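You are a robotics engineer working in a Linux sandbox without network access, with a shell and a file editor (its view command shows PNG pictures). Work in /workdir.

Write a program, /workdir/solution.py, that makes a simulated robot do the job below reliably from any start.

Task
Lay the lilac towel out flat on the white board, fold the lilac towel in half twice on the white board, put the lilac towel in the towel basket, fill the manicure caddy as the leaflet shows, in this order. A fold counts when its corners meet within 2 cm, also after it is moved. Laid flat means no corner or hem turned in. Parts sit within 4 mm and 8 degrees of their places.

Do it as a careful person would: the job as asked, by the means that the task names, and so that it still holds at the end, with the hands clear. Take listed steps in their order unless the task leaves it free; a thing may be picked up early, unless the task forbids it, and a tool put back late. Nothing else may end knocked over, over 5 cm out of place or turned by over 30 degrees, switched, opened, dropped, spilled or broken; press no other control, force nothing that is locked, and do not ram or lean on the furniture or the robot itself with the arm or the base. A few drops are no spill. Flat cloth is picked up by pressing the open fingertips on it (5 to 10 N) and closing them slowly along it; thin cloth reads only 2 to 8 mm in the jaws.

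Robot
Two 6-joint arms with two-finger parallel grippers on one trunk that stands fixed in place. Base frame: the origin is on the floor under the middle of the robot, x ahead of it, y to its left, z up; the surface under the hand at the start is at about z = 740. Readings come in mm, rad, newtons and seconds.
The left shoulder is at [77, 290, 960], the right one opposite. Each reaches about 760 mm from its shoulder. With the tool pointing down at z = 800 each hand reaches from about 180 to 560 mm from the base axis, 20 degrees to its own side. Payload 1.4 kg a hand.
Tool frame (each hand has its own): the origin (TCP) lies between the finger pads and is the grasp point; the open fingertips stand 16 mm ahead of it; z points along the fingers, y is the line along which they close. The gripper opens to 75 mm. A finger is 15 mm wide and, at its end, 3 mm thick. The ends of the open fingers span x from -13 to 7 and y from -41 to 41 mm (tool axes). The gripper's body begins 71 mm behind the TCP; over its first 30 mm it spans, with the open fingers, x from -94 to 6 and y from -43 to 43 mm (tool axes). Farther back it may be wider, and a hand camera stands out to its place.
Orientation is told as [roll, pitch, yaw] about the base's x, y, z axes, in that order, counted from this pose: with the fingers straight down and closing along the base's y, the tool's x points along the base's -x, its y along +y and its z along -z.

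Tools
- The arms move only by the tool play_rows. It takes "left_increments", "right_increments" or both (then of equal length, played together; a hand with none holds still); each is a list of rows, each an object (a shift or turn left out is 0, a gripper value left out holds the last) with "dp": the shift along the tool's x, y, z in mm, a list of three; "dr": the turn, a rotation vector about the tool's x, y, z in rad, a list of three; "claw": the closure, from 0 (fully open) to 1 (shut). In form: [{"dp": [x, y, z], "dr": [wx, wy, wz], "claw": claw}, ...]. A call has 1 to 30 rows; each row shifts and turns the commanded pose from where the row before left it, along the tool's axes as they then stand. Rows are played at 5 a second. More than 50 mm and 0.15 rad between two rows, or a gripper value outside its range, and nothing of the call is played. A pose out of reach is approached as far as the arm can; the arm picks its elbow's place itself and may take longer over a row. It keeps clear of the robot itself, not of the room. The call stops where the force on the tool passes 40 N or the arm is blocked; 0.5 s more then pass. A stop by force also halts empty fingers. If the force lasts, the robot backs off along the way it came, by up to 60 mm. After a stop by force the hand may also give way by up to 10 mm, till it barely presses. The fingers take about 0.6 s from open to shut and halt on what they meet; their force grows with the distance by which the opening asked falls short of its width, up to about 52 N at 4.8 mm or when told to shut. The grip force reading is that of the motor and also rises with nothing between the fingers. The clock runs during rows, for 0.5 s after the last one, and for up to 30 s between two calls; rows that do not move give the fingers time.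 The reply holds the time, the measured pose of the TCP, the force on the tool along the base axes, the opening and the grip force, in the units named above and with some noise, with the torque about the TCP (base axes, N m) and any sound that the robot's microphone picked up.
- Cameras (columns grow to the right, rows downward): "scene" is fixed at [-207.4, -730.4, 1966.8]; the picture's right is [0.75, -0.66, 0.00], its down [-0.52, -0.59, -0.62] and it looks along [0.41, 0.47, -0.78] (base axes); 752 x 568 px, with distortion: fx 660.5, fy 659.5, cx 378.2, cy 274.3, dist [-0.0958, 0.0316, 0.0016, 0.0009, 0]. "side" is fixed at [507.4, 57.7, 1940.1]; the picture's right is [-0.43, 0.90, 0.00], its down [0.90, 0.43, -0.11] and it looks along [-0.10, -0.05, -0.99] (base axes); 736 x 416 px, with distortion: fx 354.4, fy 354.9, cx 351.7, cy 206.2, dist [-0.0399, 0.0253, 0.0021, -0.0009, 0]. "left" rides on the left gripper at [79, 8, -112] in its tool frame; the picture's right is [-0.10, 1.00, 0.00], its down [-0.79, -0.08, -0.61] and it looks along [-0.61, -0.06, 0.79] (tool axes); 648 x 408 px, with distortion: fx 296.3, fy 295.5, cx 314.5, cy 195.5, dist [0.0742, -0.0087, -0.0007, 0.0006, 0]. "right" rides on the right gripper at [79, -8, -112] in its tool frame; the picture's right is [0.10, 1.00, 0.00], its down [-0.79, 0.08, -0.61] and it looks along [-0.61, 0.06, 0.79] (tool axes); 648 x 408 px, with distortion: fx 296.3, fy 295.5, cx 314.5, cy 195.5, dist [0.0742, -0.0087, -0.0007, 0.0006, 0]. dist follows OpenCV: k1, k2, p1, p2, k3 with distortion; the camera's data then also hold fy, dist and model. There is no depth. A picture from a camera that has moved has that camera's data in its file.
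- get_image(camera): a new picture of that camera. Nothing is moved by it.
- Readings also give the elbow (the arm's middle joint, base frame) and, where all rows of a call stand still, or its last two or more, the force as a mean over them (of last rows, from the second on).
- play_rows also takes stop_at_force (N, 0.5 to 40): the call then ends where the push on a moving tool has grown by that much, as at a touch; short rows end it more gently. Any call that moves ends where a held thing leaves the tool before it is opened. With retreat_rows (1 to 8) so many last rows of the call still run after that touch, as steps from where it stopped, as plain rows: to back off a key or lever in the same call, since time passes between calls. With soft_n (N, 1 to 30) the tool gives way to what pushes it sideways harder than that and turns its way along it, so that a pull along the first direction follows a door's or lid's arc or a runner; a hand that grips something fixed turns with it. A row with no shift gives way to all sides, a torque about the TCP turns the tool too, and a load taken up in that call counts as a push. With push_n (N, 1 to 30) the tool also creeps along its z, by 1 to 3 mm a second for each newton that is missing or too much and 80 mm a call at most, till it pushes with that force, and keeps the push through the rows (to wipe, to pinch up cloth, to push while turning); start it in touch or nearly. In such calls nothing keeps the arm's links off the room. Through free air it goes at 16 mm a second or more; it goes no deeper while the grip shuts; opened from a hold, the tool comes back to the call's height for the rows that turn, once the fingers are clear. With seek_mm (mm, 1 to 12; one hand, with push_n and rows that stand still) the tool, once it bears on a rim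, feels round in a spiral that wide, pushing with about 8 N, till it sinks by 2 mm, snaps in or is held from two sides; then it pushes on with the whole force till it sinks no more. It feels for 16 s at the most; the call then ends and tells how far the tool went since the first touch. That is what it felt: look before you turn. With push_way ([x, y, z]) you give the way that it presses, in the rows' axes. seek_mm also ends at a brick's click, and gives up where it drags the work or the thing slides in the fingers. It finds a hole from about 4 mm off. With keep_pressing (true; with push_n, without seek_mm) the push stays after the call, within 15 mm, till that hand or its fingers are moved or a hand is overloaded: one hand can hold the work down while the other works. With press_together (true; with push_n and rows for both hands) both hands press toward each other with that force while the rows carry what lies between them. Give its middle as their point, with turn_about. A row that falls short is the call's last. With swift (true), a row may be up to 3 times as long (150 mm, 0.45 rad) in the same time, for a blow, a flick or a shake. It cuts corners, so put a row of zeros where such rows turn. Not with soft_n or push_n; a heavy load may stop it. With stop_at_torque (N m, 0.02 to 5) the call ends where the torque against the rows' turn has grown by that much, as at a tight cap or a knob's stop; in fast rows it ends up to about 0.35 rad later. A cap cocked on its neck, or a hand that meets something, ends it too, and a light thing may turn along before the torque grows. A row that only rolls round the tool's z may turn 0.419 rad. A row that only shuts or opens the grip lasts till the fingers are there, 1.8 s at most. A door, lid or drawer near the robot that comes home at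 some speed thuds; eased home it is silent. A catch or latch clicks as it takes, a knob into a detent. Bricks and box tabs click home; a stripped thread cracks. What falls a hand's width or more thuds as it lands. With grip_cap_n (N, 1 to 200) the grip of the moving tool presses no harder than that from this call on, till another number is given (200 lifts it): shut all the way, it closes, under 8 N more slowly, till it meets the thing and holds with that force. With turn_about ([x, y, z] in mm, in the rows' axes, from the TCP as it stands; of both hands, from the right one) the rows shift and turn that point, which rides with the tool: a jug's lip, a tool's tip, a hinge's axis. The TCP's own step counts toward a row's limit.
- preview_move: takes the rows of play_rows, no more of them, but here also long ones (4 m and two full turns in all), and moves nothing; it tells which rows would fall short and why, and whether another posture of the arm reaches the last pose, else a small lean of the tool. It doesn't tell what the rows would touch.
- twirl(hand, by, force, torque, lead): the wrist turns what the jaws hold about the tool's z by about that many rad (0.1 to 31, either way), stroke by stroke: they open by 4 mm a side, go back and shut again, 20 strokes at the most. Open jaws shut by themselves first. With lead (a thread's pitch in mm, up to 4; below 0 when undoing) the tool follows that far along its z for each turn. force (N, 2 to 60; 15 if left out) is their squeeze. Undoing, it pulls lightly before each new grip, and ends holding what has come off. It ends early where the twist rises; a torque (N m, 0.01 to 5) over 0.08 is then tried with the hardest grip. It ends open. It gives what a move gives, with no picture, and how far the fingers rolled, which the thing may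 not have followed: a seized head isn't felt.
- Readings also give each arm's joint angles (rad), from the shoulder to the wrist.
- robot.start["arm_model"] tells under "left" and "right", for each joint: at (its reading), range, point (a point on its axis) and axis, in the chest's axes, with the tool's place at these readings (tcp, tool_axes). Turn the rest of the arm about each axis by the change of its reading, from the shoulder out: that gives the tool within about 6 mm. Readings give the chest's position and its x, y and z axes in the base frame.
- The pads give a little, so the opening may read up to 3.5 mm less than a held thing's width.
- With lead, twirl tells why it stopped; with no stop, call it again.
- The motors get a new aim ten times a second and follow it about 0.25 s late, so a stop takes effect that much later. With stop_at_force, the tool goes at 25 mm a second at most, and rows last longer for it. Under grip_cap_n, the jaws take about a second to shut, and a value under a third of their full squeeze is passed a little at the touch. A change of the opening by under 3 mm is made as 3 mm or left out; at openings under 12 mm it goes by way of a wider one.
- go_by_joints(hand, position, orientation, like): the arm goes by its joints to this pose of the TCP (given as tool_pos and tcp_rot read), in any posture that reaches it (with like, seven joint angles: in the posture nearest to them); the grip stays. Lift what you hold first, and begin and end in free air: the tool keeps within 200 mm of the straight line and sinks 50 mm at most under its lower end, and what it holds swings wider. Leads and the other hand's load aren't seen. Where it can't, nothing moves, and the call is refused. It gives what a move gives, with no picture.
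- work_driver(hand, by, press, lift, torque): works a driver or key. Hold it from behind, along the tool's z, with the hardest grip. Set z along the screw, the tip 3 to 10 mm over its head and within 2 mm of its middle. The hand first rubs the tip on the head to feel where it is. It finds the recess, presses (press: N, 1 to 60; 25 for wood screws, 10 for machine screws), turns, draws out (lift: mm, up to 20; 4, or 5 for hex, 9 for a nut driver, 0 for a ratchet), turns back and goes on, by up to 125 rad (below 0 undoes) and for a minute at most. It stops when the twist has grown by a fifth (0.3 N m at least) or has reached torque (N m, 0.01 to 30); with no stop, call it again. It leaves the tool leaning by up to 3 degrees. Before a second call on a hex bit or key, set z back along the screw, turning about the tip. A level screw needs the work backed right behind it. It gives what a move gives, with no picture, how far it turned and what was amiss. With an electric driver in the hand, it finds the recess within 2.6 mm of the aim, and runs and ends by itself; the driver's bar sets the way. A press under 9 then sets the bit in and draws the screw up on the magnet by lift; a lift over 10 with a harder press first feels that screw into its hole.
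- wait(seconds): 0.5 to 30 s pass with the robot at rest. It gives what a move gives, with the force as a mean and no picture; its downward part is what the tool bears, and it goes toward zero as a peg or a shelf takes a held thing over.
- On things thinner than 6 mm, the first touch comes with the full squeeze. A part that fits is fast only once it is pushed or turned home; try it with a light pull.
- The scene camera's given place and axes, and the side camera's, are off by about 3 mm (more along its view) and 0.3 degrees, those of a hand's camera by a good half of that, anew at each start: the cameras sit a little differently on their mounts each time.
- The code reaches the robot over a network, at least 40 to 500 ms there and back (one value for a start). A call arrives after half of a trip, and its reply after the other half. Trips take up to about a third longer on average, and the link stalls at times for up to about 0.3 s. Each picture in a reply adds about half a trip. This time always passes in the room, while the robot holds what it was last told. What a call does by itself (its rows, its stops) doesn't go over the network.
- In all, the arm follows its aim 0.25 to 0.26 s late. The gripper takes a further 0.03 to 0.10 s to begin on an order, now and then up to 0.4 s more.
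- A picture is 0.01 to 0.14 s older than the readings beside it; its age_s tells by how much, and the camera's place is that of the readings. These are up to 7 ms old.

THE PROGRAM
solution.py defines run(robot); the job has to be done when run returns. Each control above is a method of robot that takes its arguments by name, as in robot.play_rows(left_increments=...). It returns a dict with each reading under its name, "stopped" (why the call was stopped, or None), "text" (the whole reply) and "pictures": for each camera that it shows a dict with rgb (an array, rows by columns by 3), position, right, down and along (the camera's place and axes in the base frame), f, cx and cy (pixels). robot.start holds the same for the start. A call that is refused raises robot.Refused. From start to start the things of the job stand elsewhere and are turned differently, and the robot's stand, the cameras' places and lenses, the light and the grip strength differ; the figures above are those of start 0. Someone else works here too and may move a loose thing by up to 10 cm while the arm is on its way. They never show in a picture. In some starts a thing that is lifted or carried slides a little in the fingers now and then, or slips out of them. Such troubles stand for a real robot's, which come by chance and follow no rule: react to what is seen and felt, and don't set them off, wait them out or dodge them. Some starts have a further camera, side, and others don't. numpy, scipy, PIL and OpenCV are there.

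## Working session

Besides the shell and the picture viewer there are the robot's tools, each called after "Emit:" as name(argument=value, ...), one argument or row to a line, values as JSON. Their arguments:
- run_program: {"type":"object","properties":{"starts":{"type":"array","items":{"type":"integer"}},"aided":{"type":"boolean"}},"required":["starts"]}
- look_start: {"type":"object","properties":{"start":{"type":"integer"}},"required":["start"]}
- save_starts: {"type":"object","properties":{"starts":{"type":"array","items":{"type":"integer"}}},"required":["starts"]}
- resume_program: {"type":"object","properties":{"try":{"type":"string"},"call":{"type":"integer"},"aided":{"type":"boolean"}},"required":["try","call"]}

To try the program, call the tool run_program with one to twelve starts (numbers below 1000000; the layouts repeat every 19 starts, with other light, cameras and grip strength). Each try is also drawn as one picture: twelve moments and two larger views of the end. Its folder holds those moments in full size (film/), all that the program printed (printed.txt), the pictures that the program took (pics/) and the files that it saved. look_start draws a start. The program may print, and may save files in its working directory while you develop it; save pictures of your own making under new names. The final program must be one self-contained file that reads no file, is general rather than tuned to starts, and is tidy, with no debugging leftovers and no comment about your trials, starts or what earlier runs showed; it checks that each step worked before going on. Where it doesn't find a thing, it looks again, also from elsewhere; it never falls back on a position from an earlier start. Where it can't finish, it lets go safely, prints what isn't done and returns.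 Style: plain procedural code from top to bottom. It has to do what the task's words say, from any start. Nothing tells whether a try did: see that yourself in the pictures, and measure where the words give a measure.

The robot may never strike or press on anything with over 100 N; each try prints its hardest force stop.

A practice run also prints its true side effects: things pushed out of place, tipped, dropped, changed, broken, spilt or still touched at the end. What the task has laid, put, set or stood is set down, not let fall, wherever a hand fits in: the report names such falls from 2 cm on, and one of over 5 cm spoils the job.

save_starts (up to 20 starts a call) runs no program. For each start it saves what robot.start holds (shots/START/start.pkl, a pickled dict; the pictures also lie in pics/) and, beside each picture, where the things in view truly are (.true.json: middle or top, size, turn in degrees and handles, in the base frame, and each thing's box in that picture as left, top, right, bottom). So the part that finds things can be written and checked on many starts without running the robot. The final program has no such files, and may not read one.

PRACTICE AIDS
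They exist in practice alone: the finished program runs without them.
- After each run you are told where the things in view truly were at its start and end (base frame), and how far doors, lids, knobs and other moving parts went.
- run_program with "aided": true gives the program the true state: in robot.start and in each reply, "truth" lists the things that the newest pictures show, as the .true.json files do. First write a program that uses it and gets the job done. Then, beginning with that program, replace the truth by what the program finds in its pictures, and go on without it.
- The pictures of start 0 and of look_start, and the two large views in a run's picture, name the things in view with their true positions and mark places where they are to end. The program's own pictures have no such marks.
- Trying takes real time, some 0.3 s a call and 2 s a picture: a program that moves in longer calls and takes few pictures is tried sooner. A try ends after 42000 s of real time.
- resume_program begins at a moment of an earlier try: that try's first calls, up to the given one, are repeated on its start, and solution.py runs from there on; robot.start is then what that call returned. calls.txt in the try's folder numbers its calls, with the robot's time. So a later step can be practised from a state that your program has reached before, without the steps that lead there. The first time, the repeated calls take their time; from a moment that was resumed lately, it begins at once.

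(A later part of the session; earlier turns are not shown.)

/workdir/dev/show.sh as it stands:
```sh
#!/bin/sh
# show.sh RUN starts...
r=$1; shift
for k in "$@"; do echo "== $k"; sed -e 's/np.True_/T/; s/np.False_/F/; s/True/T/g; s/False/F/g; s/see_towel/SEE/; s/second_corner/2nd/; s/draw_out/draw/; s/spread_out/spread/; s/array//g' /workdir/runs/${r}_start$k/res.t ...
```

```bash
cd /workdir; cat dev/t62.py; cat dev/t63.py; cat dev/t68.py; cat dev/t69.py
```

```text
from load import *
# fold 2 data
rows=[]
for d in sorted(glob.glob('/workdir/runs/0[12]*_start*')):
    if not os.path.exists(d+'/log.pkl') or int(os.path.basename(d)[:3])<int(sys.argv[1]): continue
    L=pickle.load(open(d+'/log.pkl','rb'))
    ends=[i for i,l in enumerate(L) if l['tag']=='fold_across' and L[i-1]['tag']=='fold_over']
    if not ends: continue
    T=Try(d); st=T.st
    def tip(i,h='left'):
        st.belief=L[i]['belief'].copy(); st.seen_at=dict(L[i]['seen_at']); st.reply=[e['r'] for e in L[:i+1] if 't' in e['r']][-1]; return tip_now(st,h),pose_now(st,h)[1]
    for e in ends:
        a=e-1
        while L[a]['tag']=='fold_over': a-=1
        # a = last call of pinch (lift), a-1 = closing
        p=a
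        while L[p]['tag']=='pinch': p-=1
        t0,R0=tip(a-1); b=pose_of(st,'board'); c0=T.corners(p); l0=local_to(b,c0)
        right=[k for k in np.argsort(c0[:,2]) if l0[k,1]<l0[:,1].mean()]; left=[k for k in np.argsort(c0[:,2]) if l0[k,1]>=l0[:,1].mean()]
        if len(right)!=2: continue
        o=right+left[::-1]
        t1,R1=tip(e-1); c1=T.corners(e-1); c2=T.corners(e+1)
        hem=unit(c0[right[0],:2]-c0[left[0],:2]); F=np.array([[-hem[1],hem[0]],-hem]); F[0]*=np.sign(F[0,0])
        f=lambda v: (v[...,:2]@F.T)
        r=dict(d=os.path.basename(d),n=e,tip0=f(t0-c0[o[3]]),in0=f(c0[o[2]]-c0[o[3]]),w=st.reply['left_grip_width'],tip1=f(t1-c1[o[0]]),z1=t1[2]-745,
               held=f(c1[o[3]]-t1),held3=f(c1[o[2]]-t1),bot=f(c2[o[0]]-c1[o[0]]),fin=f(c2[o]-c2[o[0]]),spin=wrap(bearing(R1[:,1])-bearing(R0[:,1])),lean=np.arccos(-R1[2,2]),lean0=np.arccos(-R0[2,2]),R0=R0,R1=R1,F=F,pull=f(c1[o[0]]-c0[o[0]]))
        rows.append(r)
        print(r['d'][1:].replace('_start',':'),'t0',r['tip0'].round().astype(int),'in',r['in0'].round().astype(int),'w%.0f'%r['w'],'t1',r['tip1'].round().astype(int),'z%d'%r['z1'],'held',r['held'].round().astype(int),'fin',r['fin'][1:].round().astype(int).tolist(),'s%.2f l%.2f>%.2f'%(r['spin'],r['lean0'],r['lean']),'p',int(r['pull'][1]))
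pickle.dump(rows,open('/tmp/f2.pkl','wb'))
import pickle,numpy as np
np.set_printoptions(precision=2,suppress=True,linewidth=200)
R=[r for r in pickle.load(open('/tmp/f2.pkl','rb')) if r['fin'][3,1]<25 and abs(r['fin'][1,0])<15]
g=lambda f: np.array([f(r) for r in R],float)
def reg(name,y,**X):
    A=np.c_[np.ones(len(y)),np.array([x-x.mean() for x in X.values()]).T]; c=np.linalg.lstsq(A,y,rcond=None)[0]; res=y-A@c
    s=np.sqrt((res**2).sum()/(len(y)-A.shape[1])); se=s*np.sqrt(np.diag(np.linalg.inv(A.T@A)))
    print(name,'mean %.1f sd %.1f -> %.1f'%(y.mean(),y.std(),s),{k:'%.2f+-%.2f (sd %.1f)'%(v,e,x.std()) for (k,x),v,e in zip(X.items(),c[1:],se[1:])})
t0x,t0y,t1x,t1y=[g(lambda r:r[k][i]) for k in('tip0','tip1') for i in (0,1)]
inx,iny=g(lambda r:r['in0'][0]),g(lambda r:r['in0'][1]); lean=g(lambda r:r['lean']); w=g(lambda r:r['w']); pull=g(lambda r:r['pull'][1])
sx,sy=g(lambda r:r['fin'][1,0]),g(lambda r:r['fin'][1,1])
for n,k in (('top',3),('3rd',2)):
    reg(n+' x',g(lambda r:r['fin'][k,0]),t1x=t1x,t0x=t0x,inx=inx,lean=lean)
    reg(n+' y',g(lambda r:r['fin'][k,1]),t1y=t1y,t0y=t0y,iny=iny,lean=lean,w=w)
reg('t1x-t0x',t1x-t0x,sx=sx,inx=inx,lean=lean,pull=pull)
reg('t1y',t1y,sy=sy,lean=lean,pull=pull)
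reg('t0x',t0x,inx=inx); reg('t0y',t0y,iny=iny)
reg('top-3rd y',g(lambda r:r['fin'][3,1]-r['fin'][2,1]),iny=iny,w=w)
reg('top-3rd x',g(lambda r:r['fin'][3,0]-r['fin'][2,0]),inx=inx)
hx,hy=g(lambda r:r['held'][0]),g(lambda r:r['held'][1])
reg('top x',g(lambda r:r['fin'][3,0]),t1x=t1x,hx=hx,lean=lean,inx=inx)
reg('top x',g(lambda r:r['fin'][3,0]),t1x=t1x)
reg('mean x',g(lambda r:r['fin'][2:,0].mean()),t1x=t1x,t0x=t0x,lean=lean)
reg('mean x',g(lambda r:r['fin'][2:,0].mean()),t1x=t1x,lean=lean)
reg('top y',g(lambda r:r['fin'][3,1]),t1y=t1y,hy=hy,z=g(lambda r:r['z1']))
from load import *
# fold 1 data
rows=[]
for d in sorted(glob.glob('/workdir/runs/0[123]*_start*')):
    if not os.path.exists(d+'/log.pkl') or int(os.path.basename(d)[:3])<int(sys.argv[1]): continue
    L=pickle.load(open(d+'/log.pkl','rb'))
    ends=[i for i,l in enumerate(L) if l['tag']=='fold_forward' and L[i-1]['tag']=='fold_over']
    if not ends: continue
    T=Try(d); st=T.st
    def tip(i,h):
        st.belief=L[i]['belief'].copy(); st.seen_at=dict(L[i]['seen_at']); st.reply=[e['r'] for e in L[:i+1] if 't' in e['r']][-1]; return tip_now(st,h),pose_now(st,h)[1]
    for e in ends:
        a=e-1
        while L[a]['tag']=='fold_over': a-=1
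        p=a
        while L[p]['tag']=='pinch': p-=1
        for h in HANDS:
            t0,R0=tip(a-1,h); b=pose_of(st,'board'); c0=T.corners(p); l0=local_to(b,c0); l0-=l0.mean(0)
            k=lambda sx,sy: (l0@[sx,sy]).argmax(); s=SIDE[h]; n,f,of=k(-1,s),k(1,s),k(1,-s)
            t1,R1=tip(e-1,h); c1=T.corners(e-1); c2=T.corners(e+1)
            def frame(c,a,b): y=unit(c[a,:2]-c[b,:2]); return np.array([square_to(y,(1,0)),y])
            F0,F=frame(c0,n,k(-1,-s)),frame(c2,f,of)
            r=dict(d=os.path.basename(d),n=e,h=h,tip0=F0@(t0-c0[n])[:2],w=st.reply[h+'_grip_width'],tip1=F@(t1-c1[f])[:2],z1=t1[2]-745,held=F@(c1[n]-t1)[:2],fin=F@(c2[n]-c2[f])[:2],z=c2[[f,n],2]-745,
                   lean=np.arccos(-R1[2,2]),R1=R1,pull=(c1[f]-c0[f])[0],moved=F@(c2[f]-c1[f])[:2],long=norm((c0[n]-c0[k(-1,-s)])[:2]),far=norm((c2[f]-c2[of])[:2]),z0=c0[[f,n],2]-745,span=norm(tip(e-1,'left')[0]-tip(e-1,'right')[0])-norm(tip(a-1,'left')[0]-tip(a-1,'right')[0]))
            rows.append(r)
            if h=='left' and len(sys.argv)>2: print(r['d'][1:].replace('_start',':'),*['%s%s'%(k,np.round(r[k]).astype(int).tolist()) for k in ('tip0','tip1','held','fin','z','moved','far','span')],'w%.1f'%r['w'])
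pickle.dump(rows,open('/tmp/f1.pkl','wb'))
import pickle,numpy as np
exec(open('/workdir/dev/t63.py').read().split('t0x,t0y')[0].split('\n',3)[3])
A=pickle.load(open('/tmp/f1.pkl','rb'))
for h in ('left','right'):
    R=[r for r in A if r['h']==h and np.abs(r['fin']).max()<30]; print(h,len(R),len(A)//2)
    t0x,t0y,t1x,t1y,hx,hy,mx,my=[g(lambda r:r[k][i]) for k in('tip0','tip1','held','moved') for i in (0,1)]
    lean,w,far,span=[g(lambda r:r[k]) for k in ('lean','w','far','span')]
    print('means',*['%.1f'%x.mean() for x in (t0x,t0y,t1x,t1y,hx,hy,mx,my)])
    reg('x',g(lambda r:r['fin'][0]),t1x=t1x,t0x=t0x,w=w,lean=lean,mx=mx); reg('x',g(lambda r:r['fin'][0]),t1x=t1x,hx=hx,w=w,mx=mx)
    reg('y',g(lambda r:r['fin'][1]),t1y=t1y,t0y=t0y,w=w,far=far,my=my); reg('y',g(lambda r:r['fin'][1]),t1y=t1y,hy=hy,my=my)
```

```bash
cd /workdir; diff /tmp/src_025/64_fold.py src/64_fold.py; python3 dev/t62.py 25 | cut -c1-170; python3 dev/t63.py
```

```text
3,7c3,4
< # Flat, halved and quartered: the sides along the board's x and y, and the height of the outline.
< SHAPES = (((TOWEL_SHORT + 3, TOWEL_LONG + 3), CLOTH_Z), ((140.0, TOWEL_LONG), 753.0), ((143.0, 186.0), 762.0))
< 
< # In the second fold the inner ply runs ahead of the outer one; the first fold leaves it short by as much.
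< PLY_LEAD = {"left": -10.0, "right": 4.0}
---
> # In the second fold the inner ply runs ahead of the outer one, so the first fold sets it back: (short of the far hem, inward).
> PLY_SETBACK = {"left": (2.0, 9.0), "right": (-2.0, -4.0)}
71c68,69
<         offsets[hand] = ((grip.tip[:2] - grip.corner) @ hems[hand] - PLY_LEAD[hand]) * hem - (HEM_DEPTH - 2) * square_to(hem, grip.inward)
---
>         short, inward = PLY_SETBACK[hand]
>         offsets[hand] = ((grip.tip[:2] - grip.corner) @ hems[hand] + inward) * hem - (HEM_DEPTH + short) * square_to(hem, grip.inward)
91c89
<     offset = (0.5 * (grip.tip[:2] - corner) @ back + 26) * back - 55 * hem
---
>     offset = (0.5 * (grip.tip[:2] - corner) @ back + 29) * back - 57 * hem
114d111
<     st.flaws = fit
152c149
<     grip = plan_pinch(st, "right", corners[1, "right"] + 45 * unit(end), inward, 42.0, None, 15.0, 9.0, rock=2.0)
---
>     grip = plan_pinch(st, "right", corners[1, "right"] + 45 * unit(end), inward, 44.0, None, 15.0, 9.0, rock=2.0)
159c156
<             and carry(st, {"right": spots[:1]}, 22) and carry(st, {"right": spots[1:]}, 13)):
---
>             and carry(st, {"right": spots[:1]}, 17) and carry(st, {"right": spots[1:]}, 13)):
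171c168
<         if as_rectangle(st, views[-1], *SHAPES[2], st.basket + [0, 0, np.pi / 2], BASKET_SIZE[::-1] - 8):
---
>         if as_rectangle(st, views[-1], 2, st.basket + [0, 0, np.pi / 2], BASKET_SIZE[::-1] - 8):
181c178
<             corners = as_rectangle(st, views[-1], *SHAPES[stage], pose_of(st, "board"))
---
>             corners = as_rectangle(st, views[-1], stage, pose_of(st, "board"))
196c193
<     for _ in range(30):
---
>     for _ in range(40):
25:145 t0 [-40 -24] in [ 10 -14] w6 t1 [-50  66] z31 held [41 25] fin [[3, 6], [10, 1], [9, 14]] s-0.04 l0.17>0.46 p 0
25:146 t0 [-39  -9] in [ 22 -11] w7 t1 [-50  62] z31 held [39  8] fin [[3, 1], [1, -5], [-7, 9]] s-0.02 l0.17>0.32 p 0
25:147 t0 [-46 -12] in [5 1] w7 t1 [-54  61] z31 held [42 17] fin [[1, -4], [-2, -7], [-1, 10]] s-0.04 l0.16>0.41 p 0
25:148 t0 [-32  -9] in [29 -9] w6 t1 [-53  65] z26 held [33  9] fin [[4, 5], [-1, -3], [-14, 14]] s-0.02 l0.17>0.26 p 0
25:149 t0 [-42 -26] in [ 11 -10] w8 t1 [-54  56] z32 held [43 27] fin [[2, -1], [-1, -8], [0, 10]] s-0.04 l0.17>0.47 p 0
25:150 t0 [-40 -22] in [ 15 -17] w7 t1 [-51  56] z35 held [40 21] fin [[2, -1], [3, -8], [-2, 3]] s-0.01 l0.17>0.22 p 0
25:151 t0 [-42 -18] in [ 10 -23] w8 t1 [-52  58] z31 held [44 18] fin [[0, -2], [-1, -7], [-1, 6]] s-0.01 l0.17>0.28 p -1
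25:151 t0 [-39 -18] in [ 15 -16] w6 t1 [-51  60] z31 held [36 20] fin [[6, 2], [4, -6], [1, 10]] s-0.02 l0.17>0.32 p 0
25:152 t0 [-42 -20] in [ 10 -14] w7 t1 [-50  64] z33 held [42 20] fin [[3, 4], [-8, -1], [-1, 12]] s-0.04 l0.21>0.47 p -2
25:152 t0 [-47  -9] in [3 2] w7 t1 [-49  59] z33 held [45 12] fin [[2, 0], [-5, -10], [-3, 8]] s-0.04 l0.21>0.46 p -1
25:153 t0 [-39 -25] in [ 22 -33] w6 t1 [-53  61] z32 held [43 22] fin [[4, 2], [4, 0], [5, 12]] s-0.03 l0.17>0.37 p 0
25:153 t0 [-44 -25] in [ 15 -24] w7 t1 [-56  57] z30 held [45 25] fin [[4, 0], [0, -6], [4, 12]] s-0.02 l0.17>0.31 p 0
25:154 t0 [-43 -26] in [ 15 -23] w6 t1 [-53  60] z29 held [42 25] fin [[-1, 0], [1, 0], [0, 12]] s-0.02 l0.17>0.32 p 0
25:154 t0 [-48 -17] in [6 1] w6 t1 [-50  56] z30 held [44 20] fin [[9, 6], [5, -4], [4, 14]] s-0.00 l0.17>0.27 p 0
25:155 t0 [-41 -20] in [ 13 -24] w7 t1 [-51  62] z30 held [45 18] fin [[3, 1], [4, -5], [4, 11]] s-0.05 l0.26>0.52 p -2
25:156 t0 [-43 -14] in [4 8] w7 t1 [-54  57] z33 held [43 14] fin [[-1, -4], [-7, -9], [-6, 4]] s-0.01 l0.17>0.18 p -1
28:171 t0 [-45 -21] in [ -1 -17] w8 t1 [-53  63] z33 held [44 19] fin [[6, 4], [-8, -2], [-1, 16]] s-0.05 l0.22>0.52 p 0
28:172 t0 [-47 -21] in [  6 -23] w7 t1 [-58  63] z29 held [50 21] fin [[2, 8], [-10, 1], [-3, 12]] s-0.02 l0.17>0.37 p 0
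28:174 t0 [-45 -23] in [  3 -19] w6 t1 [-53  61] z31 held [47 22] fin [[-1, 1], [-5, -2], [5, 13]] s-0.05 l0.26>0.52 p 0
28:175 t0 [-46 -27] in [ -1 -25] w6 t1 [-56  59] z34 held [48 26] fin [[0, 3], [-24, -3], [-2, 13]] s-0.00 l0.17>0.17 p 0
28:177 t0 [-48 -17] in [  4 -17] w6 t1 [-57  62] z35 held [48 19] fin [[1, 2], [-10, -4], [-4, 11]] s-0.02 l0.17>0.31 p 0
28:180 t0 [-42 -18] in [  8 -23] w7 t1 [-55  64] z27 held [42 18] fin [[-2, 1], [-16, -8], [-11, 6]] s-0.01 l0.16>0.27 p -1
28:181 t0 [-47 -23] in [ -3 -12] w6 t1 [-58  63] z32 held [49 24] fin [[-1, 0], [-12, -6], [-4, 11]] s-0.03 l0.21>0.42 p -1
28:183 t0 [-47 -27] in [  3 -10] w6 t1 [-56  64] z27 held [46 26] fin [[4, 3], [-2, -3], [1, 15]] s-0.03 l0.17>0.41 p 0
28:183 t0 [-49 -16] in [ 2 -3] w8 t1 [-56  63] z28 held [47 17] fin [[6, 7], [-6, -1], [-1, 17]] s-0.03 l0.17>0.42 p 0
28:184 t0 [-44 -26] in [ 13 -21] w7 t1 [-55  63] z31 held [44 25] fin [[3, 0], [-5, -3], [-1, 13]] s-0.01 l0.17>0.32 p 0
28:184 t0 [-48 -19] in [  8 -24] w6 t1 [-54  60] z31 held [47 20] fin [[0, 0], [0, -2], [1, 10]] s-0.02 l0.17>0.32 p 0
28:185 t0 [-43 -20] in [  4 -15] w7 t1 [-56  65] z31 held [44 19] fin [[-3, -1], [-16, -4], [-10, 9]] s-0.03 l0.16>0.37 p 0
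28:185 t0 [-41 -18] in [ 13 -25] w6 t1 [-54  62] z30 held [40 19] fin [[5, -1], [-6, -4], [-7, 12]] s-0.03 l0.17>0.37 p 0
28:187 t0 [-42 -17] in [ 13 -19] w7 t1 [-51  62] z30 held [41 18] fin [[-1, 5], [-4, 3], [-2, 10]] s-0.04 l0.16>0.42 p 0
top x mean -1.6 sd 4.9 -> 4.4 {'t1x': '0.67+-0.37 (sd 2.5)', 't0x': '-0.92+-0.40 (sd 3.6)', 'inx': '0.26+-0.20 (sd 7.2)', 'lean': '16.15+-9.02 (sd 0.1)'}
top y mean 11.0 sd 3.2 -> 2.9 {'t1y': '0.47+-0.23 (sd 2.8)', 't0y': '-0.23+-0.13 (sd 5.1)', 'iny': '0.08+-0.07 (sd 9.4)', 'lean': '7.85+-6.79 (sd 0.1)', 'w': '-0.35+-1.04 (sd 0.6)'}
3rd x mean -3.9 sd 7.1 -> 4.8 {'t1x': '1.31+-0.41 (sd 2.5)', 't0x': '-1.03+-0.43 (sd 3.6)', 'inx': '0.85+-0.22 (sd 7.2)', 'lean': '15.21+-9.82 (sd 0.1)'}
3rd y mean -3.8 sd 3.2 -> 2.7 {'t1y': '0.47+-0.22 (sd 2.8)', 't0y': '-0.12+-0.12 (sd 5.1)', 'iny': '-0.06+-0.07 (sd 9.4)', 'lean': '4.43+-6.45 (sd 0.1)', 'w': '-0.61+-0.99 (sd 0.6)'}
t1x-t0x mean -10.1 sd 3.4 -> 2.8 {'sx': '0.35+-0.20 (sd 2.7)', 'inx': '-0.30+-0.08 (sd 7.2)', 'lean': '3.94+-5.90 (sd 0.1)', 'pull': '-0.08+-0.67 (sd 0.8)'}
t1y mean 61.2 sd 2.8 -> 2.6 {'sy': '0.34+-0.17 (sd 2.9)', 'lean': '9.93+-5.51 (sd 0.1)', 'pull': '0.17+-0.63 (sd 0.8)'}
t0x mean -43.4 sd 3.6 -> 2.1 {'inx': '0.42+-0.05 (sd 7.2)'}
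t0y mean -19.6 sd 5.1 -> 4.4 {'iny': '0.30+-0.09 (sd 9.4)'}
top-3rd y mean 14.8 sd 2.8 -> 2.7 {'iny': '0.10+-0.06 (sd 9.4)', 'w': '0.56+-0.85 (sd 0.6)'}
top-3rd x mean 2.4 sd 6.0 -> 4.0 {'inx': '-0.63+-0.10 (sd 7.2)'}
top x mean -1.6 sd 4.9 -> 4.1 {'t1x': '1.12+-0.39 (sd 2.5)', 'hx': '1.07+-0.34 (sd 3.8)', 'lean': '11.79+-8.49 (sd 0.1)', 'inx': '0.22+-0.16 (sd 7.2)'}
top x mean -1.6 sd 4.9 -> 4.9 {'t1x': '0.52+-0.37 (sd 2.5)'}
mean x mean -2.8 sd 5.3 -> 4.7 {'t1x': '1.15+-0.40 (sd 2.5)', 't0x': '-0.12+-0.27 (sd 3.6)', 'lean': '10.96+-9.47 (sd 0.1)'}
mean x mean -2.8 sd 5.3 -> 4.6 {'t1x': '1.07+-0.35 (sd 2.5)', 'lean': '11.97+-9.08 (sd 0.1)'}
top y mean 11.0 sd 3.2 -> 2.8 {'t1y': '0.46+-0.20 (sd 2.8)', 'hy': '0.24+-0.11 (sd 4.6)', 'z': '-0.29+-0.27 (sd 2.1)'}
```

```bash
cd /workdir; python3 dev/t68.py 25 v | cut -c1-170; python3 dev/t69.py
```

```text
25:145 tip0[30, -18] tip1[-37, -25] held[0, 4] fin[6, -12] z[8, 7] moved[0, 0] far364 span-9 w5.7
25:146 tip0[33, -19] tip1[-35, -26] held[0, 0] fin[16, -17] z[3, 3] moved[0, 2] far366 span-9 w2.4
25:147 tip0[21, -13] tip1[-38, -25] held[-2, -4] fin[6, -11] z[7, 7] moved[-1, 0] far363 span-4 w4.5
25:148 tip0[29, -18] tip1[-40, -25] held[-1, 12] fin[21, -12] z[3, 7] moved[0, 1] far365 span-9 w5.4
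25:149 tip0[29, -18] tip1[-37, -26] held[-2, 15] fin[-1, -10] z[4, 19] moved[0, 0] far365 span-3 w5.5
25:150 tip0[33, -21] tip1[-33, -31] held[0, 15] fin[8, -19] z[8, 9] moved[1, 0] far360 span-11 w4.0
25:151 tip0[35, -13] tip1[-34, -25] held[0, 10] fin[7, -18] z[9, 11] moved[0, 0] far364 span-7 w5.5
25:151 tip0[33, -20] tip1[-32, -28] held[0, 6] fin[10, -18] z[9, 14] moved[1, 0] far362 span-8 w6.3
25:152 tip0[30, -20] tip1[-37, -29] held[-1, 18] fin[5, -14] z[8, 11] moved[0, 0] far364 span-11 w5.5
25:152 tip0[30, -21] tip1[-37, -27] held[-1, 18] fin[4, -10] z[5, 11] moved[1, 1] far363 span-6 w5.5
25:153 tip0[33, -21] tip1[-35, -32] held[-2, 17] fin[3, -19] z[3, 22] moved[2, 1] far367 span-7 w5.4
25:153 tip0[31, -23] tip1[-35, -28] held[-4, 20] fin[-1, -8] z[10, 22] moved[0, 0] far363 span-1 w4.0
25:154 tip0[35, -21] tip1[-36, -27] held[-2, 15] fin[6, -13] z[4, 8] moved[0, 0] far366 span-3 w4.9
25:154 tip0[33, -21] tip1[-35, -32] held[-2, 17] fin[5, -14] z[3, 12] moved[1, 0] far366 span-10 w4.9
25:155 tip0[32, -20] tip1[-34, -32] held[0, 19] fin[8, -15] z[4, 8] moved[0, 0] far367 span-8 w4.2
25:156 tip0[35, -19] tip1[-37, -29] held[-1, 15] fin[3, -16] z[4, 12] moved[0, 0] far366 span-3 w5.1
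28:171 tip0[33, -21] tip1[-40, -28] held[-9, 18] fin[3, -9] z[3, 11] moved[0, 0] far366 span-1 w3.7
28:172 tip0[33, -20] tip1[-41, -28] held[-1, 15] fin[-4, -15] z[3, 17] moved[4, -4] far360 span-11 w5.7
28:172 tip0[33, -17] tip1[-39, -27] held[0, 13] fin[-2, -15] z[6, 19] moved[1, 0] far367 span-5 w5.3
28:174 tip0[35, -16] tip1[-40, -26] held[-2, 17] fin[-4, -16] z[3, 13] moved[2, -1] far364 span-9 w2.9
28:175 tip0[34, -18] tip1[-38, -27] held[-4, 14] fin[-9, -13] z[6, 21] moved[0, 0] far365 span-6 w3.8
28:177 tip0[32, -18] tip1[-39, -26] held[-3, 14] fin[0, -15] z[4, 12] moved[0, 0] far364 span-5 w5.9
28:177 tip0[33, -19] tip1[-35, -32] held[-3, 16] fin[2, -17] z[7, 16] moved[1, 0] far366 span-3 w4.2
28:180 tip0[30, -21] tip1[-39, -28] held[-3, 12] fin[3, -17] z[7, 14] moved[0, 0] far366 span-4 w6.0
28:181 tip0[34, -16] tip1[-39, -25] held[-5, 3] fin[-1, -13] z[8, 10] moved[0, 0] far361 span-6 w6.2
28:181 tip0[34, -18] tip1[-39, -25] held[-5, 16] fin[-3, -10] z[6, 17] moved[1, 0] far362 span-6 w3.8
28:183 tip0[30, -19] tip1[-40, -26] held[0, 16] fin[0, -11] z[8, 15] moved[0, 0] far364 span-9 w3.9
28:183 tip0[31, -19] tip1[-40, -24] held[1, 14] fin[0, -10] z[8, 15] moved[2, 0] far367 span-5 w3.9
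28:184 tip0[31, -20] tip1[-39, -28] held[0, 14] fin[3, -17] z[7, 10] moved[0, 0] far364 span-2 w5.9
28:184 tip0[30, -20] tip1[-40, -28] held[1, 13] fin[2, -17] z[8, 14] moved[0, 0] far363 span-6 w5.3
28:185 tip0[25, -18] tip1[-39, -27] held[-1, 4] fin[1, -15] z[10, 10] moved[0, 1] far365 span-5 w7.0
28:185 tip0[28, -19] tip1[-36, -27] held[0, 13] fin[7, -15] z[8, 17] moved[2, 0] far364 span-8 w5.8
28:187 tip0[30, -21] tip1[-36, -31] held[-1, 0] fin[5, -17] z[8, 10] moved[1, 0] far366 span-8 w4.2
left 33 33
means 31.5 -19.0 -37.4 -27.6 -1.6 12.4 0.6 0.0
x mean 3.4 sd 5.6 -> 5.1 {'t1x': '1.22+-0.40 (sd 2.3)', 't0x': '-0.40+-0.36 (sd 3.0)', 'w': '-0.05+-0.90 (sd 1.0)', 'lean': '-28.48+-29.95 (sd 0.0)', 'mx': '-1.15+-1.00 (sd 1.0)'}
x mean 3.4 sd 5.6 -> 4.9 {'t1x': '0.86+-0.39 (sd 2.3)', 'hx': '0.89+-0.43 (sd 2.1)', 'w': '-0.08+-0.85 (sd 1.0)', 'mx': '-1.67+-0.91 (sd 1.0)'}
y mean -14.2 sd 3.0 -> 2.5 {'t1y': '1.05+-0.24 (sd 2.3)', 't0y': '-0.68+-0.26 (sd 2.1)', 'w': '-0.60+-0.44 (sd 1.0)', 'far': '0.13+-0.27 (sd 1.9)', 'my': '-0.30+-0.58 (sd 0.9)'}
y mean -14.2 sd 3.0 -> 2.6 {'t1y': '0.82+-0.21 (sd 2.3)', 'hy': '0.20+-0.08 (sd 6.0)', 'my': '0.18+-0.54 (sd 0.9)'}
right 33 33
means 32.5 -19.5 -36.6 -15.2 -2.8 14.7 1.0 -0.0
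x mean 0.4 sd 3.7 -> 2.4 {'t1x': '1.06+-0.16 (sd 3.1)', 't0x': '-0.02+-0.18 (sd 2.6)', 'w': '-0.65+-0.58 (sd 0.8)', 'lean': '-22.83+-124.86 (sd 0.0)', 'mx': '-0.72+-0.35 (sd 1.7)'}
x mean 0.4 sd 3.7 -> 2.3 {'t1x': '1.04+-0.15 (sd 3.1)', 'hx': '0.18+-0.42 (sd 1.1)', 'w': '-0.59+-0.59 (sd 0.8)', 'mx': '-0.70+-0.30 (sd 1.7)'}
y mean -1.8 sd 3.4 -> 2.1 {'t1y': '1.14+-0.15 (sd 2.6)', 't0y': '-0.60+-0.19 (sd 2.3)', 'w': '0.33+-0.47 (sd 0.8)', 'far': '0.05+-0.21 (sd 1.9)', 'my': '-0.76+-0.41 (sd 1.0)'}
y mean -1.8 sd 3.4 -> 1.9 {'t1y': '1.00+-0.14 (sd 2.6)', 'hy': '0.55+-0.14 (sd 2.4)', 'my': '-1.17+-0.36 (sd 1.0)'}
```

```bash
cd /workdir; cat src/62_flatten.py
```

```text
# ---------------------------------------------------------------- laying the towel out flat
#
# Held by the two corners of one hem, the towel hangs open and can be laid down flat. Where no such two corners
# show, one hand draws the towel out over the board: its last end is a corner, and so is the one across from that.

DIAGONAL_SPAN = 365.0


def flat_place(st):
    """Where the middle of the flat towel belongs, in the board's axes: on the board, and clear of the robot's shelf."""
    return np.array([np.clip(395.0 - pose_of(st, "board")[0], -23.0, 33.0), 0.0])


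def rated_corners(st, towel):
    """The outline's corners, each with the chance that it is one of the towel's own."""
    corners = towel_corners(towel)
    for corner in corners:
        corner.like = max(corner.like, 0.4 * (towel.area > 0.92 * TOWEL_LONG * TOWEL_SHORT and abs(corner.opening - np.pi / 2) < 0.3))
        hinted = [sure for place, sure in st.hints if norm(corner.place - place) < 40 and corner.opening < 2.0]
        corner.sure = max(corner.like, 0.12 * np.exp(-corner.opening), *hinted)
        corner.luck = np.exp(st.random.normal(0, 0.03 * st.rounds))
    return corners


def plan_corner(st, hand, corner, toward):
    """The best pinch at a corner for a pull toward this way, or None.

    Of the cloth in the fingers, lead is to face the other hand, or crease if the towel is laid on its other face.
    """
    hem, other = corner.sides[np.argsort(-corner.sides @ toward)]
    by_hem = hem @ toward > corner.inward @ toward
    options = [(0.2, corner.place, corner.inward, CORNER_DEPTH)]
    if by_hem and corner.like > 0.3:
        options.append((0.0, corner.place + HEM_INSET * hem, square_to(hem, other), HEM_DEPTH))
    grips = []
    for cost, edge, inward, depth in options:
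        lead, crease = (hem, square_to(inward, hem - other)) if by_hem else (inward, inward)
        grip = plan_pinch(st, hand, edge, inward, depth, corner.place if corner.like > 0.5 else None, facing=crease * by_hem)
        if grip is not None:
            grip.cost, grip.sure, grip.lead, grip.crease = grip.cost + cost, corner.sure, lead, crease
            grips.append(grip)
    return min(grips, key=lambda grip: grip.cost, default=None)


def cost_of_both(st, grips):
    """The cost of two pinches at once; without end if one is out of reach or the arms would meet."""
    if None in grips.values() or arms_apart(st, {hand: pinch_pose(grip, 20) for hand, grip in grips.items()}) < 15:
        return np.inf
    return sum(grip.cost for grip in grips.values())


def hem_shows(towel, a, b):
    """From 0 to 1: how plainly an edge runs all the way between two corners, with nothing lying across it."""
    share, across = np.linspace(0.22, 0.92, 36)[:, None], square_to(b - a, (0, 1))
    slope = np.abs(np.tensordot(across, np.gradient(towel.shade - towel.mask, CELL), 1))
    first, last, bulge = [grid.ravel() for grid in np.meshgrid(*[np.arange(-reach, reach + 1, 3.0) for reach in (21, 9, 15)])]
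    aside = (1 - share) * first + share * last + 4 * share * (1 - share) * bulge
    paths = read_map(towel, ndimage.maximum_filter(slope, 2), a + share[..., None] * (b - a) + aside[..., None] * across)
    grain = np.median(slope[towel.mask]) + 0.001
    return np.clip(np.percentile(paths, 12, axis=0).max() / grain - 1.3, 0, 1)


def pair_worth(towel, a, b):
    """What it is worth to hold these two corners: most those of a long hem, least those of a diagonal."""
    span = norm(a.place - b.place)
    if span < 190:
        return 0.0
    shows, chance = hem_shows(towel, a.place, b.place), a.sure * b.sure
    odds = 1 + 6 * shows * np.exp(-(min(abs(span - TOWEL_SHORT + 8), abs(span - TOWEL_LONG + 8)) / 25) ** 2)
    worth = np.interp(span, (190, 240, 290, 320, 385, 400), (0.0, 0.65, 0.65, 1.0, 1.0, 0.0)) * (0.25 + 0.75 * shows)
    return chance * odds / (1 + chance * (odds - 1)) * max(worth, 0.25 * (span > 340)) * a.luck * b.luck


def best_pair(st, towel, corners):
    """Pinches for both hands at the likely ends of a hem, or None."""
    best = (0.17, None)
    for left in corners:
        for right in corners:
            way = right.place - left.place
            worth = pair_worth(towel, left, right) * (0.6 + 0.2 * (left.like + right.like)) * (way[1] < -0.25 * norm(way))
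            if worth > best[0]:
                grips = {"left": plan_corner(st, "left", left, way), "right": plan_corner(st, "right", right, -way)}
                best = max(best, (worth * np.exp(-0.2 * cost_of_both(st, grips)), grips), key=lambda item: item[0])
    return best[1]


def best_turn(st, towel):
    """For an open towel that lies crosswise: pinches near the ends of a diagonal and the angle to turn it by; or None."""
    box = cv2.boxPoints(cv2.minAreaRect(outline(towel)[0].astype(np.float32))).astype(float)
    along = square_to(min(box[1] - box[0], box[2] - box[1], key=norm), (1, 0))
    if towel.area < 0.85 * TOWEL_LONG * TOWEL_SHORT or along[0] < 0.75:
        return None
    best, left = (np.inf, None), square_to(along, (0, 1))
    for offset in (130, -130, 90, -90):
        grips = {hand: plan_pinch(st, hand, box.mean(0) + SIDE[hand] * (offset * along + TOWEL_SHORT / 2 * left),
                                  -SIDE[hand] * left, HEM_DEPTH) for hand in HANDS}
        angle = pose_of(st, "board")[2] + np.sign(offset) * np.pi / 2 - bearing(along)
        best = min(best, (cost_of_both(st, grips) + abs(angle) - abs(offset) / 30, (grips, angle)), key=lambda item: item[0])
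    return best[1]


def way_to_place(st, towel):
    """The towel's middle, and the way from there to where it belongs."""
    middle = at_height(towel.grid[towel.mask].mean(0), BOARD_Z)
    return middle, placed(pose_of(st, "board"), [*flat_place(st), BOARD_Z]) - middle


def best_slide(st, towel):
    """For an open towel that lies out of place: a pinch at the side that is to lead it back; or None."""
    edge, (middle, shift) = outline(towel)[0], way_to_place(st, towel)
    if towel.area < 0.8 * TOWEL_LONG * TOWEL_SHORT or norm(shift) < 30:
        return None
    index = (unit(edge - middle[:2]) @ shift[:2]).argmax()
    inward = square_to(edge[(index + 8) % len(edge)] - edge[index - 8], -shift[:2])
    grips = {hand: plan_pinch(st, hand, edge[index], inward, HEM_DEPTH) for hand in HANDS}
    hand = min((hand for hand in HANDS if grips[hand]), key=lambda hand: grips[hand].cost, default=None)
    return hand and {hand: grips[hand]}


def best_single(st, towel, corners, anywhere):
    """A pinch for one hand at the likeliest corner or, if asked for or where none is in reach, anywhere on the towel."""
    options = [(corner.sure * corner.luck, hand, plan_corner(st, hand, corner, corner.inward)) for corner in corners for hand in HANDS]
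    inside = towel.grid[ndimage.binary_erosion(towel.mask, iterations=12)]
    for spot in st.random.permutation(inside)[:6]:
        for hand in HANDS:
            inward = heading(azimuth(hand, spot) + np.pi / 2)
            grip = plan_pinch(st, hand, spot - 20 * inward, inward, CORNER_DEPTH)
            if grip is not None:
                grip.sure = 0.0
            options.append((10.0 if anywhere else 0.005, hand, grip))
    options = [(worth * np.exp(-0.5 * grip.cost + 0.15 * SIDE[hand]), {hand: grip}) for worth, hand, grip in options if grip is not None]
    if not options:
        raise GiveUp("the towel is out of reach")
    return max(options, key=lambda item: item[0])[1]


def turned(grip, way, to):
    """The pinch's axes, turned about the upright so that this way of the cloth in it points that way."""
    return turn(2, bearing(to) - bearing(way)) @ grip.axes


def draw_out(st, hand):
    """Let the towel hang from one hand, then trail it over the board to that hand's side, keeping hold."""
    grip, board = st.grips[hand], pose_of(st, "board")
    begin = np.array([np.clip(board[0] - 110, 280, 350), board[1] - 140 * SIDE[hand]])
    end = np.array([np.clip(board[0] + 130, 520, 610), board[1] + 190 * SIDE[hand]])
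    axes, tip = turned(grip, grip.inward, begin - end), tip_now(st, hand)
    grip.lead = grip.crease = grip.inward
    park(st, [OTHER[hand]])
    over = at_height((tip[:2] + board[:2]) / 2, max(tip[2], 1000))
    way = [(spot, pose_now(st, hand)[1]) for spot in (tip + 40 * UP, over)]
    if not carry(st, {hand: way + [(at_height(begin, 1190), axes)]}, 35):
        return False
    way = [(at_height(begin + share * (end - begin), z), axes) for share, z in ((0.12, 1130), (0.5, 980), (0.85, 860), (1, 815))]
    return carry(st, {hand: way}, 25)


def second_corner(st, hand):
    """While the other hand holds the towel: a pinch for this one at another corner than it has just left, or None."""
    left_at = tip_now(st, hand)[:2]
    other, tip, points = st.grips[OTHER[hand]], tip_now(st, OTHER[hand]), board_points(st)
    towel = towel_map(st, look_over(st, hand, points[norm(points[:, :2] - tip[:2]) > 170]))
    edge, raised = outline(towel)[0], tip[2] > BOARD_Z + 40
    if not len(edge):
        return None
    st.hints = [(edge[norm(edge - tip[:2]).argmax()], 0.45)] * int(raised)
    held = SimpleNamespace(place=tip[:2] + (45 if raised else 25) * unit(tip[:2] - edge.mean(0)), sure=0.9, luck=1.0)
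    best = (0.05, None)
    for corner in rated_corners(st, towel):
        worth = pair_worth(towel, held, corner) * (other.sure > 0.3)
        if raised and corner.sure > 0.4 and norm(corner.place - tip[:2]) > 310:
            worth = max(worth, 0.09)
        grip = plan_corner(st, hand, corner, held.place - corner.place) if worth > best[0] else None
        if grip is not None and arms_apart(st, {hand: pinch_pose(grip, 20), OTHER[hand]: pose_now(st, OTHER[hand])}) > 15:
            best = max(best, (worth * np.exp(-0.3 * grip.cost), grip if raised or norm(corner.place - left_at) > 70 else None), key=lambda item: item[0])
    return best[1]


def spread_out(st):
    """Lift the towel by both hands, pull its hem straight and lay it down from the board's near end to its far end.

    Gives the span between the hands, or zero if the towel was lost.
    """
    grips, board = dict(st.grips), pose_of(st, "board")
    tips = {hand: tip_now(st, hand) for hand in HANDS}
    way, middle = (tips["left"] - tips["right"])[:2], (tips["left"] + tips["right"])[:2] / 2
    axes = {hand: turned(grip, grip.lead if SIDE[hand] * cross(grip.lead, grip.inward) < 0 else grip.crease,
                         -SIDE[hand] * heading(board[2] + np.pi / 2)) for hand, grip in grips.items()}
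    ahead, aside = flat_place(st)

    def ways(half, *spots):
        return {hand: [(placed(board, [x, aside + SIDE[hand] * half, z]), axes[hand]) for x, z in spots] for hand in HANDS}

    half, hang = np.clip(norm(way) / 2 - 15, 95, 145), np.clip(430.0 - board[0], -60, 60)
    swing, centre = wrap(board[2] + np.pi / 2 - bearing(way)), placed(board, [hang, aside, 0])[:2]
    lift = {hand: [(at_height(middle + share * (centre - middle) + SIDE[hand] * reach * heading(bearing(way) + share * swing), z),
                    axes[hand] if share > 0.6 else turn(2, share * swing) @ pose_now(st, hand)[1])
                   for share, reach, z in ((0, norm(way) / 2 - 10, 880), (0.35, half, 1000), (0.7, half, 1060), (1, half, 1080))] for hand in HANDS}
    if not carry(st, lift, 30):
        return 0.0
    for half in np.arange(half + 15, 240, 12.5):
        if not carry(st, ways(half, (hang, 1080)), 10):
            return 0.0
        span = norm(tip_now(st, "left") - tip_now(st, "right"))
        if 2 * half - span > 14:
            break
    length, end = TOWEL_SHORT - 30, ahead + TOWEL_SHORT / 2 - 40
    if span < 285:
        length, end, aside = TOWEL_LONG - 30, min(end + 102, 668 - board[0], 195), np.clip(-board[1], -50, 30)
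    spots = [(end - back, BOARD_Z + up) for back, up in ((length + 25, length + 60), (length + 12, length + 10),
                                                         (0.65 * length, 0.69 * length), (0.22 * length, 0.26 * length), (0, 10))]
    if not carry(st, ways(span / 2 + 2, spots[0]), 25) or not carry(st, ways(span / 2 + 2, *spots[1:]), 20):
        return 0.0
    sure, beyond = (0.85, (0, 28)) if span > DIAGONAL_SPAN else (0.55, (20, 20))
    st.hints = [(tip_now(st, hand)[:2] + turn(2, board[2])[:2, :2] @ (beyond[0], SIDE[hand] * beyond[1]), sure) for hand in HANDS]
    return span


def turn_round(st, towel, angle):
    """Slide the open towel round on the board, and to its place."""
    grips, (middle, shift) = dict(st.grips), way_to_place(st, towel)
    carry(st, {hand: [(at_height(middle + share * shift + 1.01 * turn(2, share * angle) @ (grip.tip - middle), BOARD_Z + 14),
                       turn(2, share * angle) @ grip.axes) for share in np.linspace(0, 1, 9)] for hand, grip in grips.items()}, 16)
    st.hints = []


def work_toward_hem(st):
    """Go from the present hold to one at the two ends of a hem, and spread the towel by that."""
    lying = False
    for _ in range(4):
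        if len(st.grips) == 1:
            hand = next(iter(st.grips))
            second = (lying or draw_out(st, hand)) and second_corner(st, OTHER[hand])
            if not second or not pinch(st, {OTHER[hand]: second}):
                return
        span = spread_out(st)
        lying = span > DIAGONAL_SPAN
        if lying:
            let_go(st, ["right" if st.grips["left"].sure > 0.3 else "left"])
            grip, = st.grips.values()
            grip.lead, grip.crease, grip.sure = grip.inward, grip.inward, 0.9
        elif span > 0:
            brush_out(st, heading(pose_of(st, "board")[2]))
        if len(st.grips) != 1:
            return


def open_up(st, towel):
    """One round of opening the towel; it ends with the hands empty. Rounds that gain nothing lead to a fresh start."""
    st.rounds += 1
    st.stale, st.widest = (st.stale + 1) * (towel.area < st.widest + 3000), max(st.widest, towel.area)
    corners = rated_corners(st, towel)
    grips, angle = best_turn(st, towel) or (best_pair(st, towel, corners), None)
    if grips is None:
        grips, angle = best_slide(st, towel), 0.0
    if grips is None or st.stale > 3:
        grips, angle = best_single(st, towel, corners, st.rounds % 8 == 0), None
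        st.widest = 0.0
    if not pinch(st, grips):
        lay_back(st)
    elif angle is not None:
        turn_round(st, towel, angle)
    else:
        work_toward_hem(st)
    set_down(st)


def set_down(st):
    """Lower the hands that hold the towel to the board, let go, and take all hands up."""
    low = {hand: [(at_height(tip_now(st, hand), BOARD_Z + 20), pose_now(st, hand)[1])] for hand in st.grips if tip_now(st, hand)[2] > BOARD_Z + 30}
    if low:
        carry(st, low, 20)
    hands = [hand for hand in HANDS if hand in st.grips or tip_now(st, hand)[2] < 800]
    if hands:
        let_go(st, hands)
```

```bash
cd /workdir; sh dev/show.sh 028 169 187 | cut -c1-140 | head -120
```

```text
== 169
SEE #0-3 0 (open 0.31 area 0.35,[0.12@2:66])
pinch #3-11 5 (T,[r w2.4 c2[-2,2,45] 0.12 d45])
2nd left #13-15 32 0.45@0:33
pinch #15-22 34 (T,[l w6.6 c0[29,7,17] 0.45 d45])
spread #22-29 48 (span 339,[l w4.5 c0[32,6,16],r w2.4 c2[43,-62,9]])
SEE #31-34 73 (open 0.63 area 0.65,[0.46@2:3,0.38@1:4])
pinch #34-42 79 (T,[l w3.1 c1[-5,-1,12] 0.38 d45])
2nd right #45-47 113 0.45@3:5
pinch #47-54 116 (T,[r w4.5 c3[3,0,-2] 0.45 d45])
spread #54-63 131 (span 401,[l w2.4 c1[-10,-3,12],r w4.5 c3[2,2,-3]])
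2nd right #65-67 162 0.08@0:1
pinch #67-75 166 (T,[r w2.8 c0[-6,3,-5] 0.08 d45])
spread #75-81 182 (span 307,[l w2.4 c1[-11,-3,11],r w2.4 c0[-9,0,-10]])
SEE #83-86 205 (open 0.79 area 0.85,[0.70@3:1,0.75@0:2,0.11@1:44])
pinch #86-94 213 (T,[l w5.6 c3[3,-3,20] 0.70 d45])
2nd right #97-99 248 0.04@2:19
pinch #99-106 252 (T,[r w5.9 c2[18,2,11] 0.04 d45])
spread #106-112 266 (span 272,[l w3.8 c3[-1,-3,14],r w5.6 c2[16,-4,9]])
SEE #114-117 295 (open 0.71 area 0.73,[0.89@1:1,0.64@2:3,0.23@3:44,0.22@0:121])
pinch #117-126 304 (T,[l w8.0 c0[-16,56,55] 0.22 d45,r w5.6 c1[20,2,12] 0.89 d39])
spread #126-133 322 (span 234,[l w7.7 c0[-81,-27,8],r w5.2 c1[15,0,10]])
SEE #135-138 355 (open 0.79 area 0.82,[0.83@2:0,0.45@1:6])
pinch #138-146 363 (T,[l w5.6 c3[119,-59,3] 1.00 d39])
turn_round #146-147 380 (0.00,[[77,-18,8],[151,-162,10],[-124,-139,9],[-112,160,21]])
SEE #149-152 388 (open 0.76 area 0.82,[0.73@2:3,0.69@1:5])
pinch #152-160 395 (T,[l w2.4 c2[7,-2,3] 0.73 d45])
2nd right #163-165 430 0.45@0:5
pinch #165-173 434 (T,[r w3.5 c0[2,-1,13] 0.45 d45])
spread #173-186 450 (span 447,[l w2.4 c2[6,1,-3],r w3.5 c0[-1,-1,10]])
2nd right #188-190 497 0.64@3:21
pinch #190-197 500 (T,[r w5.6 c3[20,2,12] 0.64 d39])
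spread #197-202 514 (span 324,[l w2.4 c2[5,2,-4],r w5.2 c3[17,0,8]])
SEE #204-207 535 (open 0.72 area 0.73,[0.20@0:12,0.57@3:9,0.54@1:74])
pinch #207-209 543 (F,[l w45.5 c1[0,46,91] 0.54 d39,r w51.4 c0[21,33,78] 0.20 d45])
lay_back #209-209 548 
SEE #209-212 548 (open 0.72 area 0.73,[0.20@0:9,0.69@3:12,0.39@1:73])
pinch #212-220 557 (F,[l w0.0 c1[95,92,39] 0.00 d45])
lay_back #220-222 574 
SEE #222-225 578 (open 0.68 area 0.70,[0.21@0:3,0.46@3:11,0.43@1:73])
pinch #225-234 584 (T,[l w5.6 c1[-14,7,50] 0.43 d45])
2nd right #236-238 612 0.12@3:3
pinch #238-245 616 (T,[r w2.8 c3[8,0,-5] 0.12 d45])
spread #245-253 630 (span 385,[l w3.5 c1[12,29,23],r w2.8 c3[5,2,-8]])
2nd right #255-257 656 0.94@0:19
pinch #257-264 659 (T,[r w3.8 c0[13,1,10] 0.94 d39])
spread #264-270 673 (span 348,[l w3.5 c1[27,5,20],r w3.8 c0[10,-1,7]])
cloth stopped Late()
== 187
SEE #0-3 0 (open 0.32 area 0.33,[0.30@2:65])
pinch #3-10 6 (T,[r w7.3 c2[-26,7,54] 0.05 d45])
2nd left #12-14 33 0.45@0:11
pinch #14-21 36 (T,[l w3.9 c0[12,1,-7] 0.45 d45])
spread #21-28 51 (span 335,[l w3.7 c0[12,-2,-8],r w7.1 c2[8,2,32]])
SEE #30-33 82 (open 0.52 area 0.52,[0.80@1:0,0.63@3:0])
pinch #33-41 89 (T,[l w4.4 c1[-1,-3,10] 0.80 d45])
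2nd right #44-46 127 0.45@3:2
pinch #46-53 131 (T,[r w5.4 c3[5,1,2] 0.45 d45])
spread #53-67 146 (span 443,[l w2.6 c1[-19,12,-4],r w2.6 c3[2,0,1]])
2nd right #69-71 194 0.63@0:18
pinch #71-78 198 (T,[r w4.9 c0[19,4,11] 0.63 d39])
spread #78-85 213 (span 301,[l w2.6 c1[-1,-4,3],r w4.8 c0[21,3,9]])
SEE #87-90 247 (open 0.6 area 0.60,[0.20@3:6,0.86@0:7,0.30@2:8])
pinch #90-98 255 (T,[r w4.4 c0[-5,0,20] 0.86 d45])
2nd left #100-102 286 0.45@2:1
pinch #102-109 290 (T,[l w4.2 c2[1,-1,17] 0.45 d45])
spread #109-119 305 (span 430,[l w4.1 c2[-3,4,14],r w4.2 c0[3,-1,21]])
2nd right #121-123 336 0.95@3:18
pinch #123-131 342 (T,[r w4.1 c3[19,4,11] 0.95 d39])
spread #131-137 358 (span 330,[l w4.2 c2[0,-5,15],r w4.1 c3[17,2,9]])
SEE #139-142 383 (open 0.97 area 1.00,[0.73@0:1,0.66@3:6,0.94@1:1])
shape_of #142-142 390 (0,{},[[-165,-174,9],[-139,189,3],[113,172,19],[111,-176,8]])
pinch #142-151 390 (T,[l w4.2 c1[2,0,-1] 1.00 d39,r w3.7 c0[-4,-1,-4] 1.00 d39])
fold_forward #142-163 390 (T,pairs [7,7,18,18] spread 366 (3d 366),[[-23,-186,11],[8,155,10],[4,172,8],[-24,-193,6]])
SEE #163-166 431 (open 0.53 area 0.51,[0.70@3:133,0.58@3:5,0.24@2:7,0.53@2:131])
shape_of #166-166 441 (1,{},[[-23,-186,11],[8,155,10],[4,172,8],[-24,-193,6]])
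corner_from_above left #167-169 445 [3,-1]
pinch #169-176 450 (T,[l w7.3 c2[-36,23,19] 1.00 d55])
corner_from_above right #178-180 471 [-2,-3]
fold_across #166-189 441 (T,pairs [4,4,5,5] spread 10 (3d 23),[[-11,-122,9],[-14,-123,19],[-12,-116,24],[-10,-127,3]])
STACK 10 [[-1,5],[-4,3],[-3,10]] [3,9,19,24]
SEE #189-192 500 (open 0.26 area 0.31,[0.34@2:191])
shape_of #192-194 507 (2,{},[[-11,-122,9],[-14,-123,19],[-12,-116,24],[-10,-127,3]])
DEPTH 44.0
pinch #196-203 516 (T,[r w8.3 c2[-30,2,-18] 1.00 d44])
put_away #194-209 512 (T,pairs [3,3,4,4] spread 26 (3d 39),[[-144,-415,8],[-143,-438,26],[-140,-440,33],[-141,-414,3]])
STACK 26 [[2,-3],[24,4],[25,7]] [3,8,26,33] box [[93,-83],[107,55],[-55,67],[-73,-62]]
in_basket #209-211 558 (T,{},pairs [3,3,4,4] spread 26 (3d 39),[753,771,778,748])
tend_towel #0-213 0 TOWEL DONE
survey_kit #214-222 570 ([-1.9,5.7],[1,1,1,0,1,1,1])
take_bottle remover #222-228 591 (T,hold,50,lean 0.50 tilt 0.2,38.1,25.7)
follow_caddy remover #230-230 609 (T,mid,[-72.7,-18.2,79.2],true,([-70.7,-18.0,78.0],1))
follow_caddy remover #232-232 613 (T,mid,[-9.0,0.5,-0.5],true,([-6.7,-0.0,-1.0],9))
> release_bottle remover ([-6.9,0.7,-20.2],([2.4,-1.4,-18.0],2))
seat_bottle remover #228-237 606 (T,([0.4,-1.4,-18.0],0))
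fill_socket remover #222-237 591 
take_bottle cuticle oil #237-245 628 (T,hold,73,lean 0.55 tilt 0.2,16.7,28.5)
follow_caddy cuticle oil #247-247 647 (T,mid,[-101.3,-20.3,79.1],true,([-100.9,-18.7,80.0],2))
follow_caddy cuticle oil #249-249 652 (T,mid,[-7.2,-1.0,0.7],true,([-6.9,-0.7,1.0],10))
> release_bottle cuticle oil ([-2.4,0.5,-20.7],([1.1,-1.7,-18.0],2))
seat_bottle cuticle oil #245-254 645 (T,([1.1,-0.7,-18.0],0))
fill_socket cuticle oil #237-254 628 
take_bottle hand cream #254-261 667 (T,hold,45,lean 0.80 tilt 0.2,44.5,28.8)
follow_caddy hand cream #263-263 685 (T,mid,[-76.7,-103.1,81.8],true,([-77.1,-104.0,81.0],1))
follow_caddy hand cream #265-265 690 (T,mid,[-2.2,-0.8,-9.9],true,([-2.1,-3.0,-9.0],9))
> release_bottle hand cream ([-3.9,1.3,-20.9],([1.9,-1.0,-18.0],1))
seat_bottle hand cream #261-270 682 (T,([1.9,-1.0,-18.0],0))
fill_socket hand cream #254-270 667 
take_bottle base coat #270-276 703 (T,hold,62,lean 0.30 tilt 0.2,15.0,28.0)
follow_caddy base coat #278-278 721 (T,mid,[-40.0,-4.8,84.6],true,([-39.3,-4.0,84.0],1))
follow_caddy base coat #280-280 725 (T,mid,[-3.8,-2.0,4.1],true,([-3.3,-2.0,3.0],10))
> release_bottle base coat ([-2.3,-1.5,-19.8],([-0.3,1.0,-18.0],1))
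seat_bottle base coat #276-285 718 (T,([-0.3,-0.0,-18.0],0))
fill_socket base coat #270-285 703 
bottles stopped Late()
```

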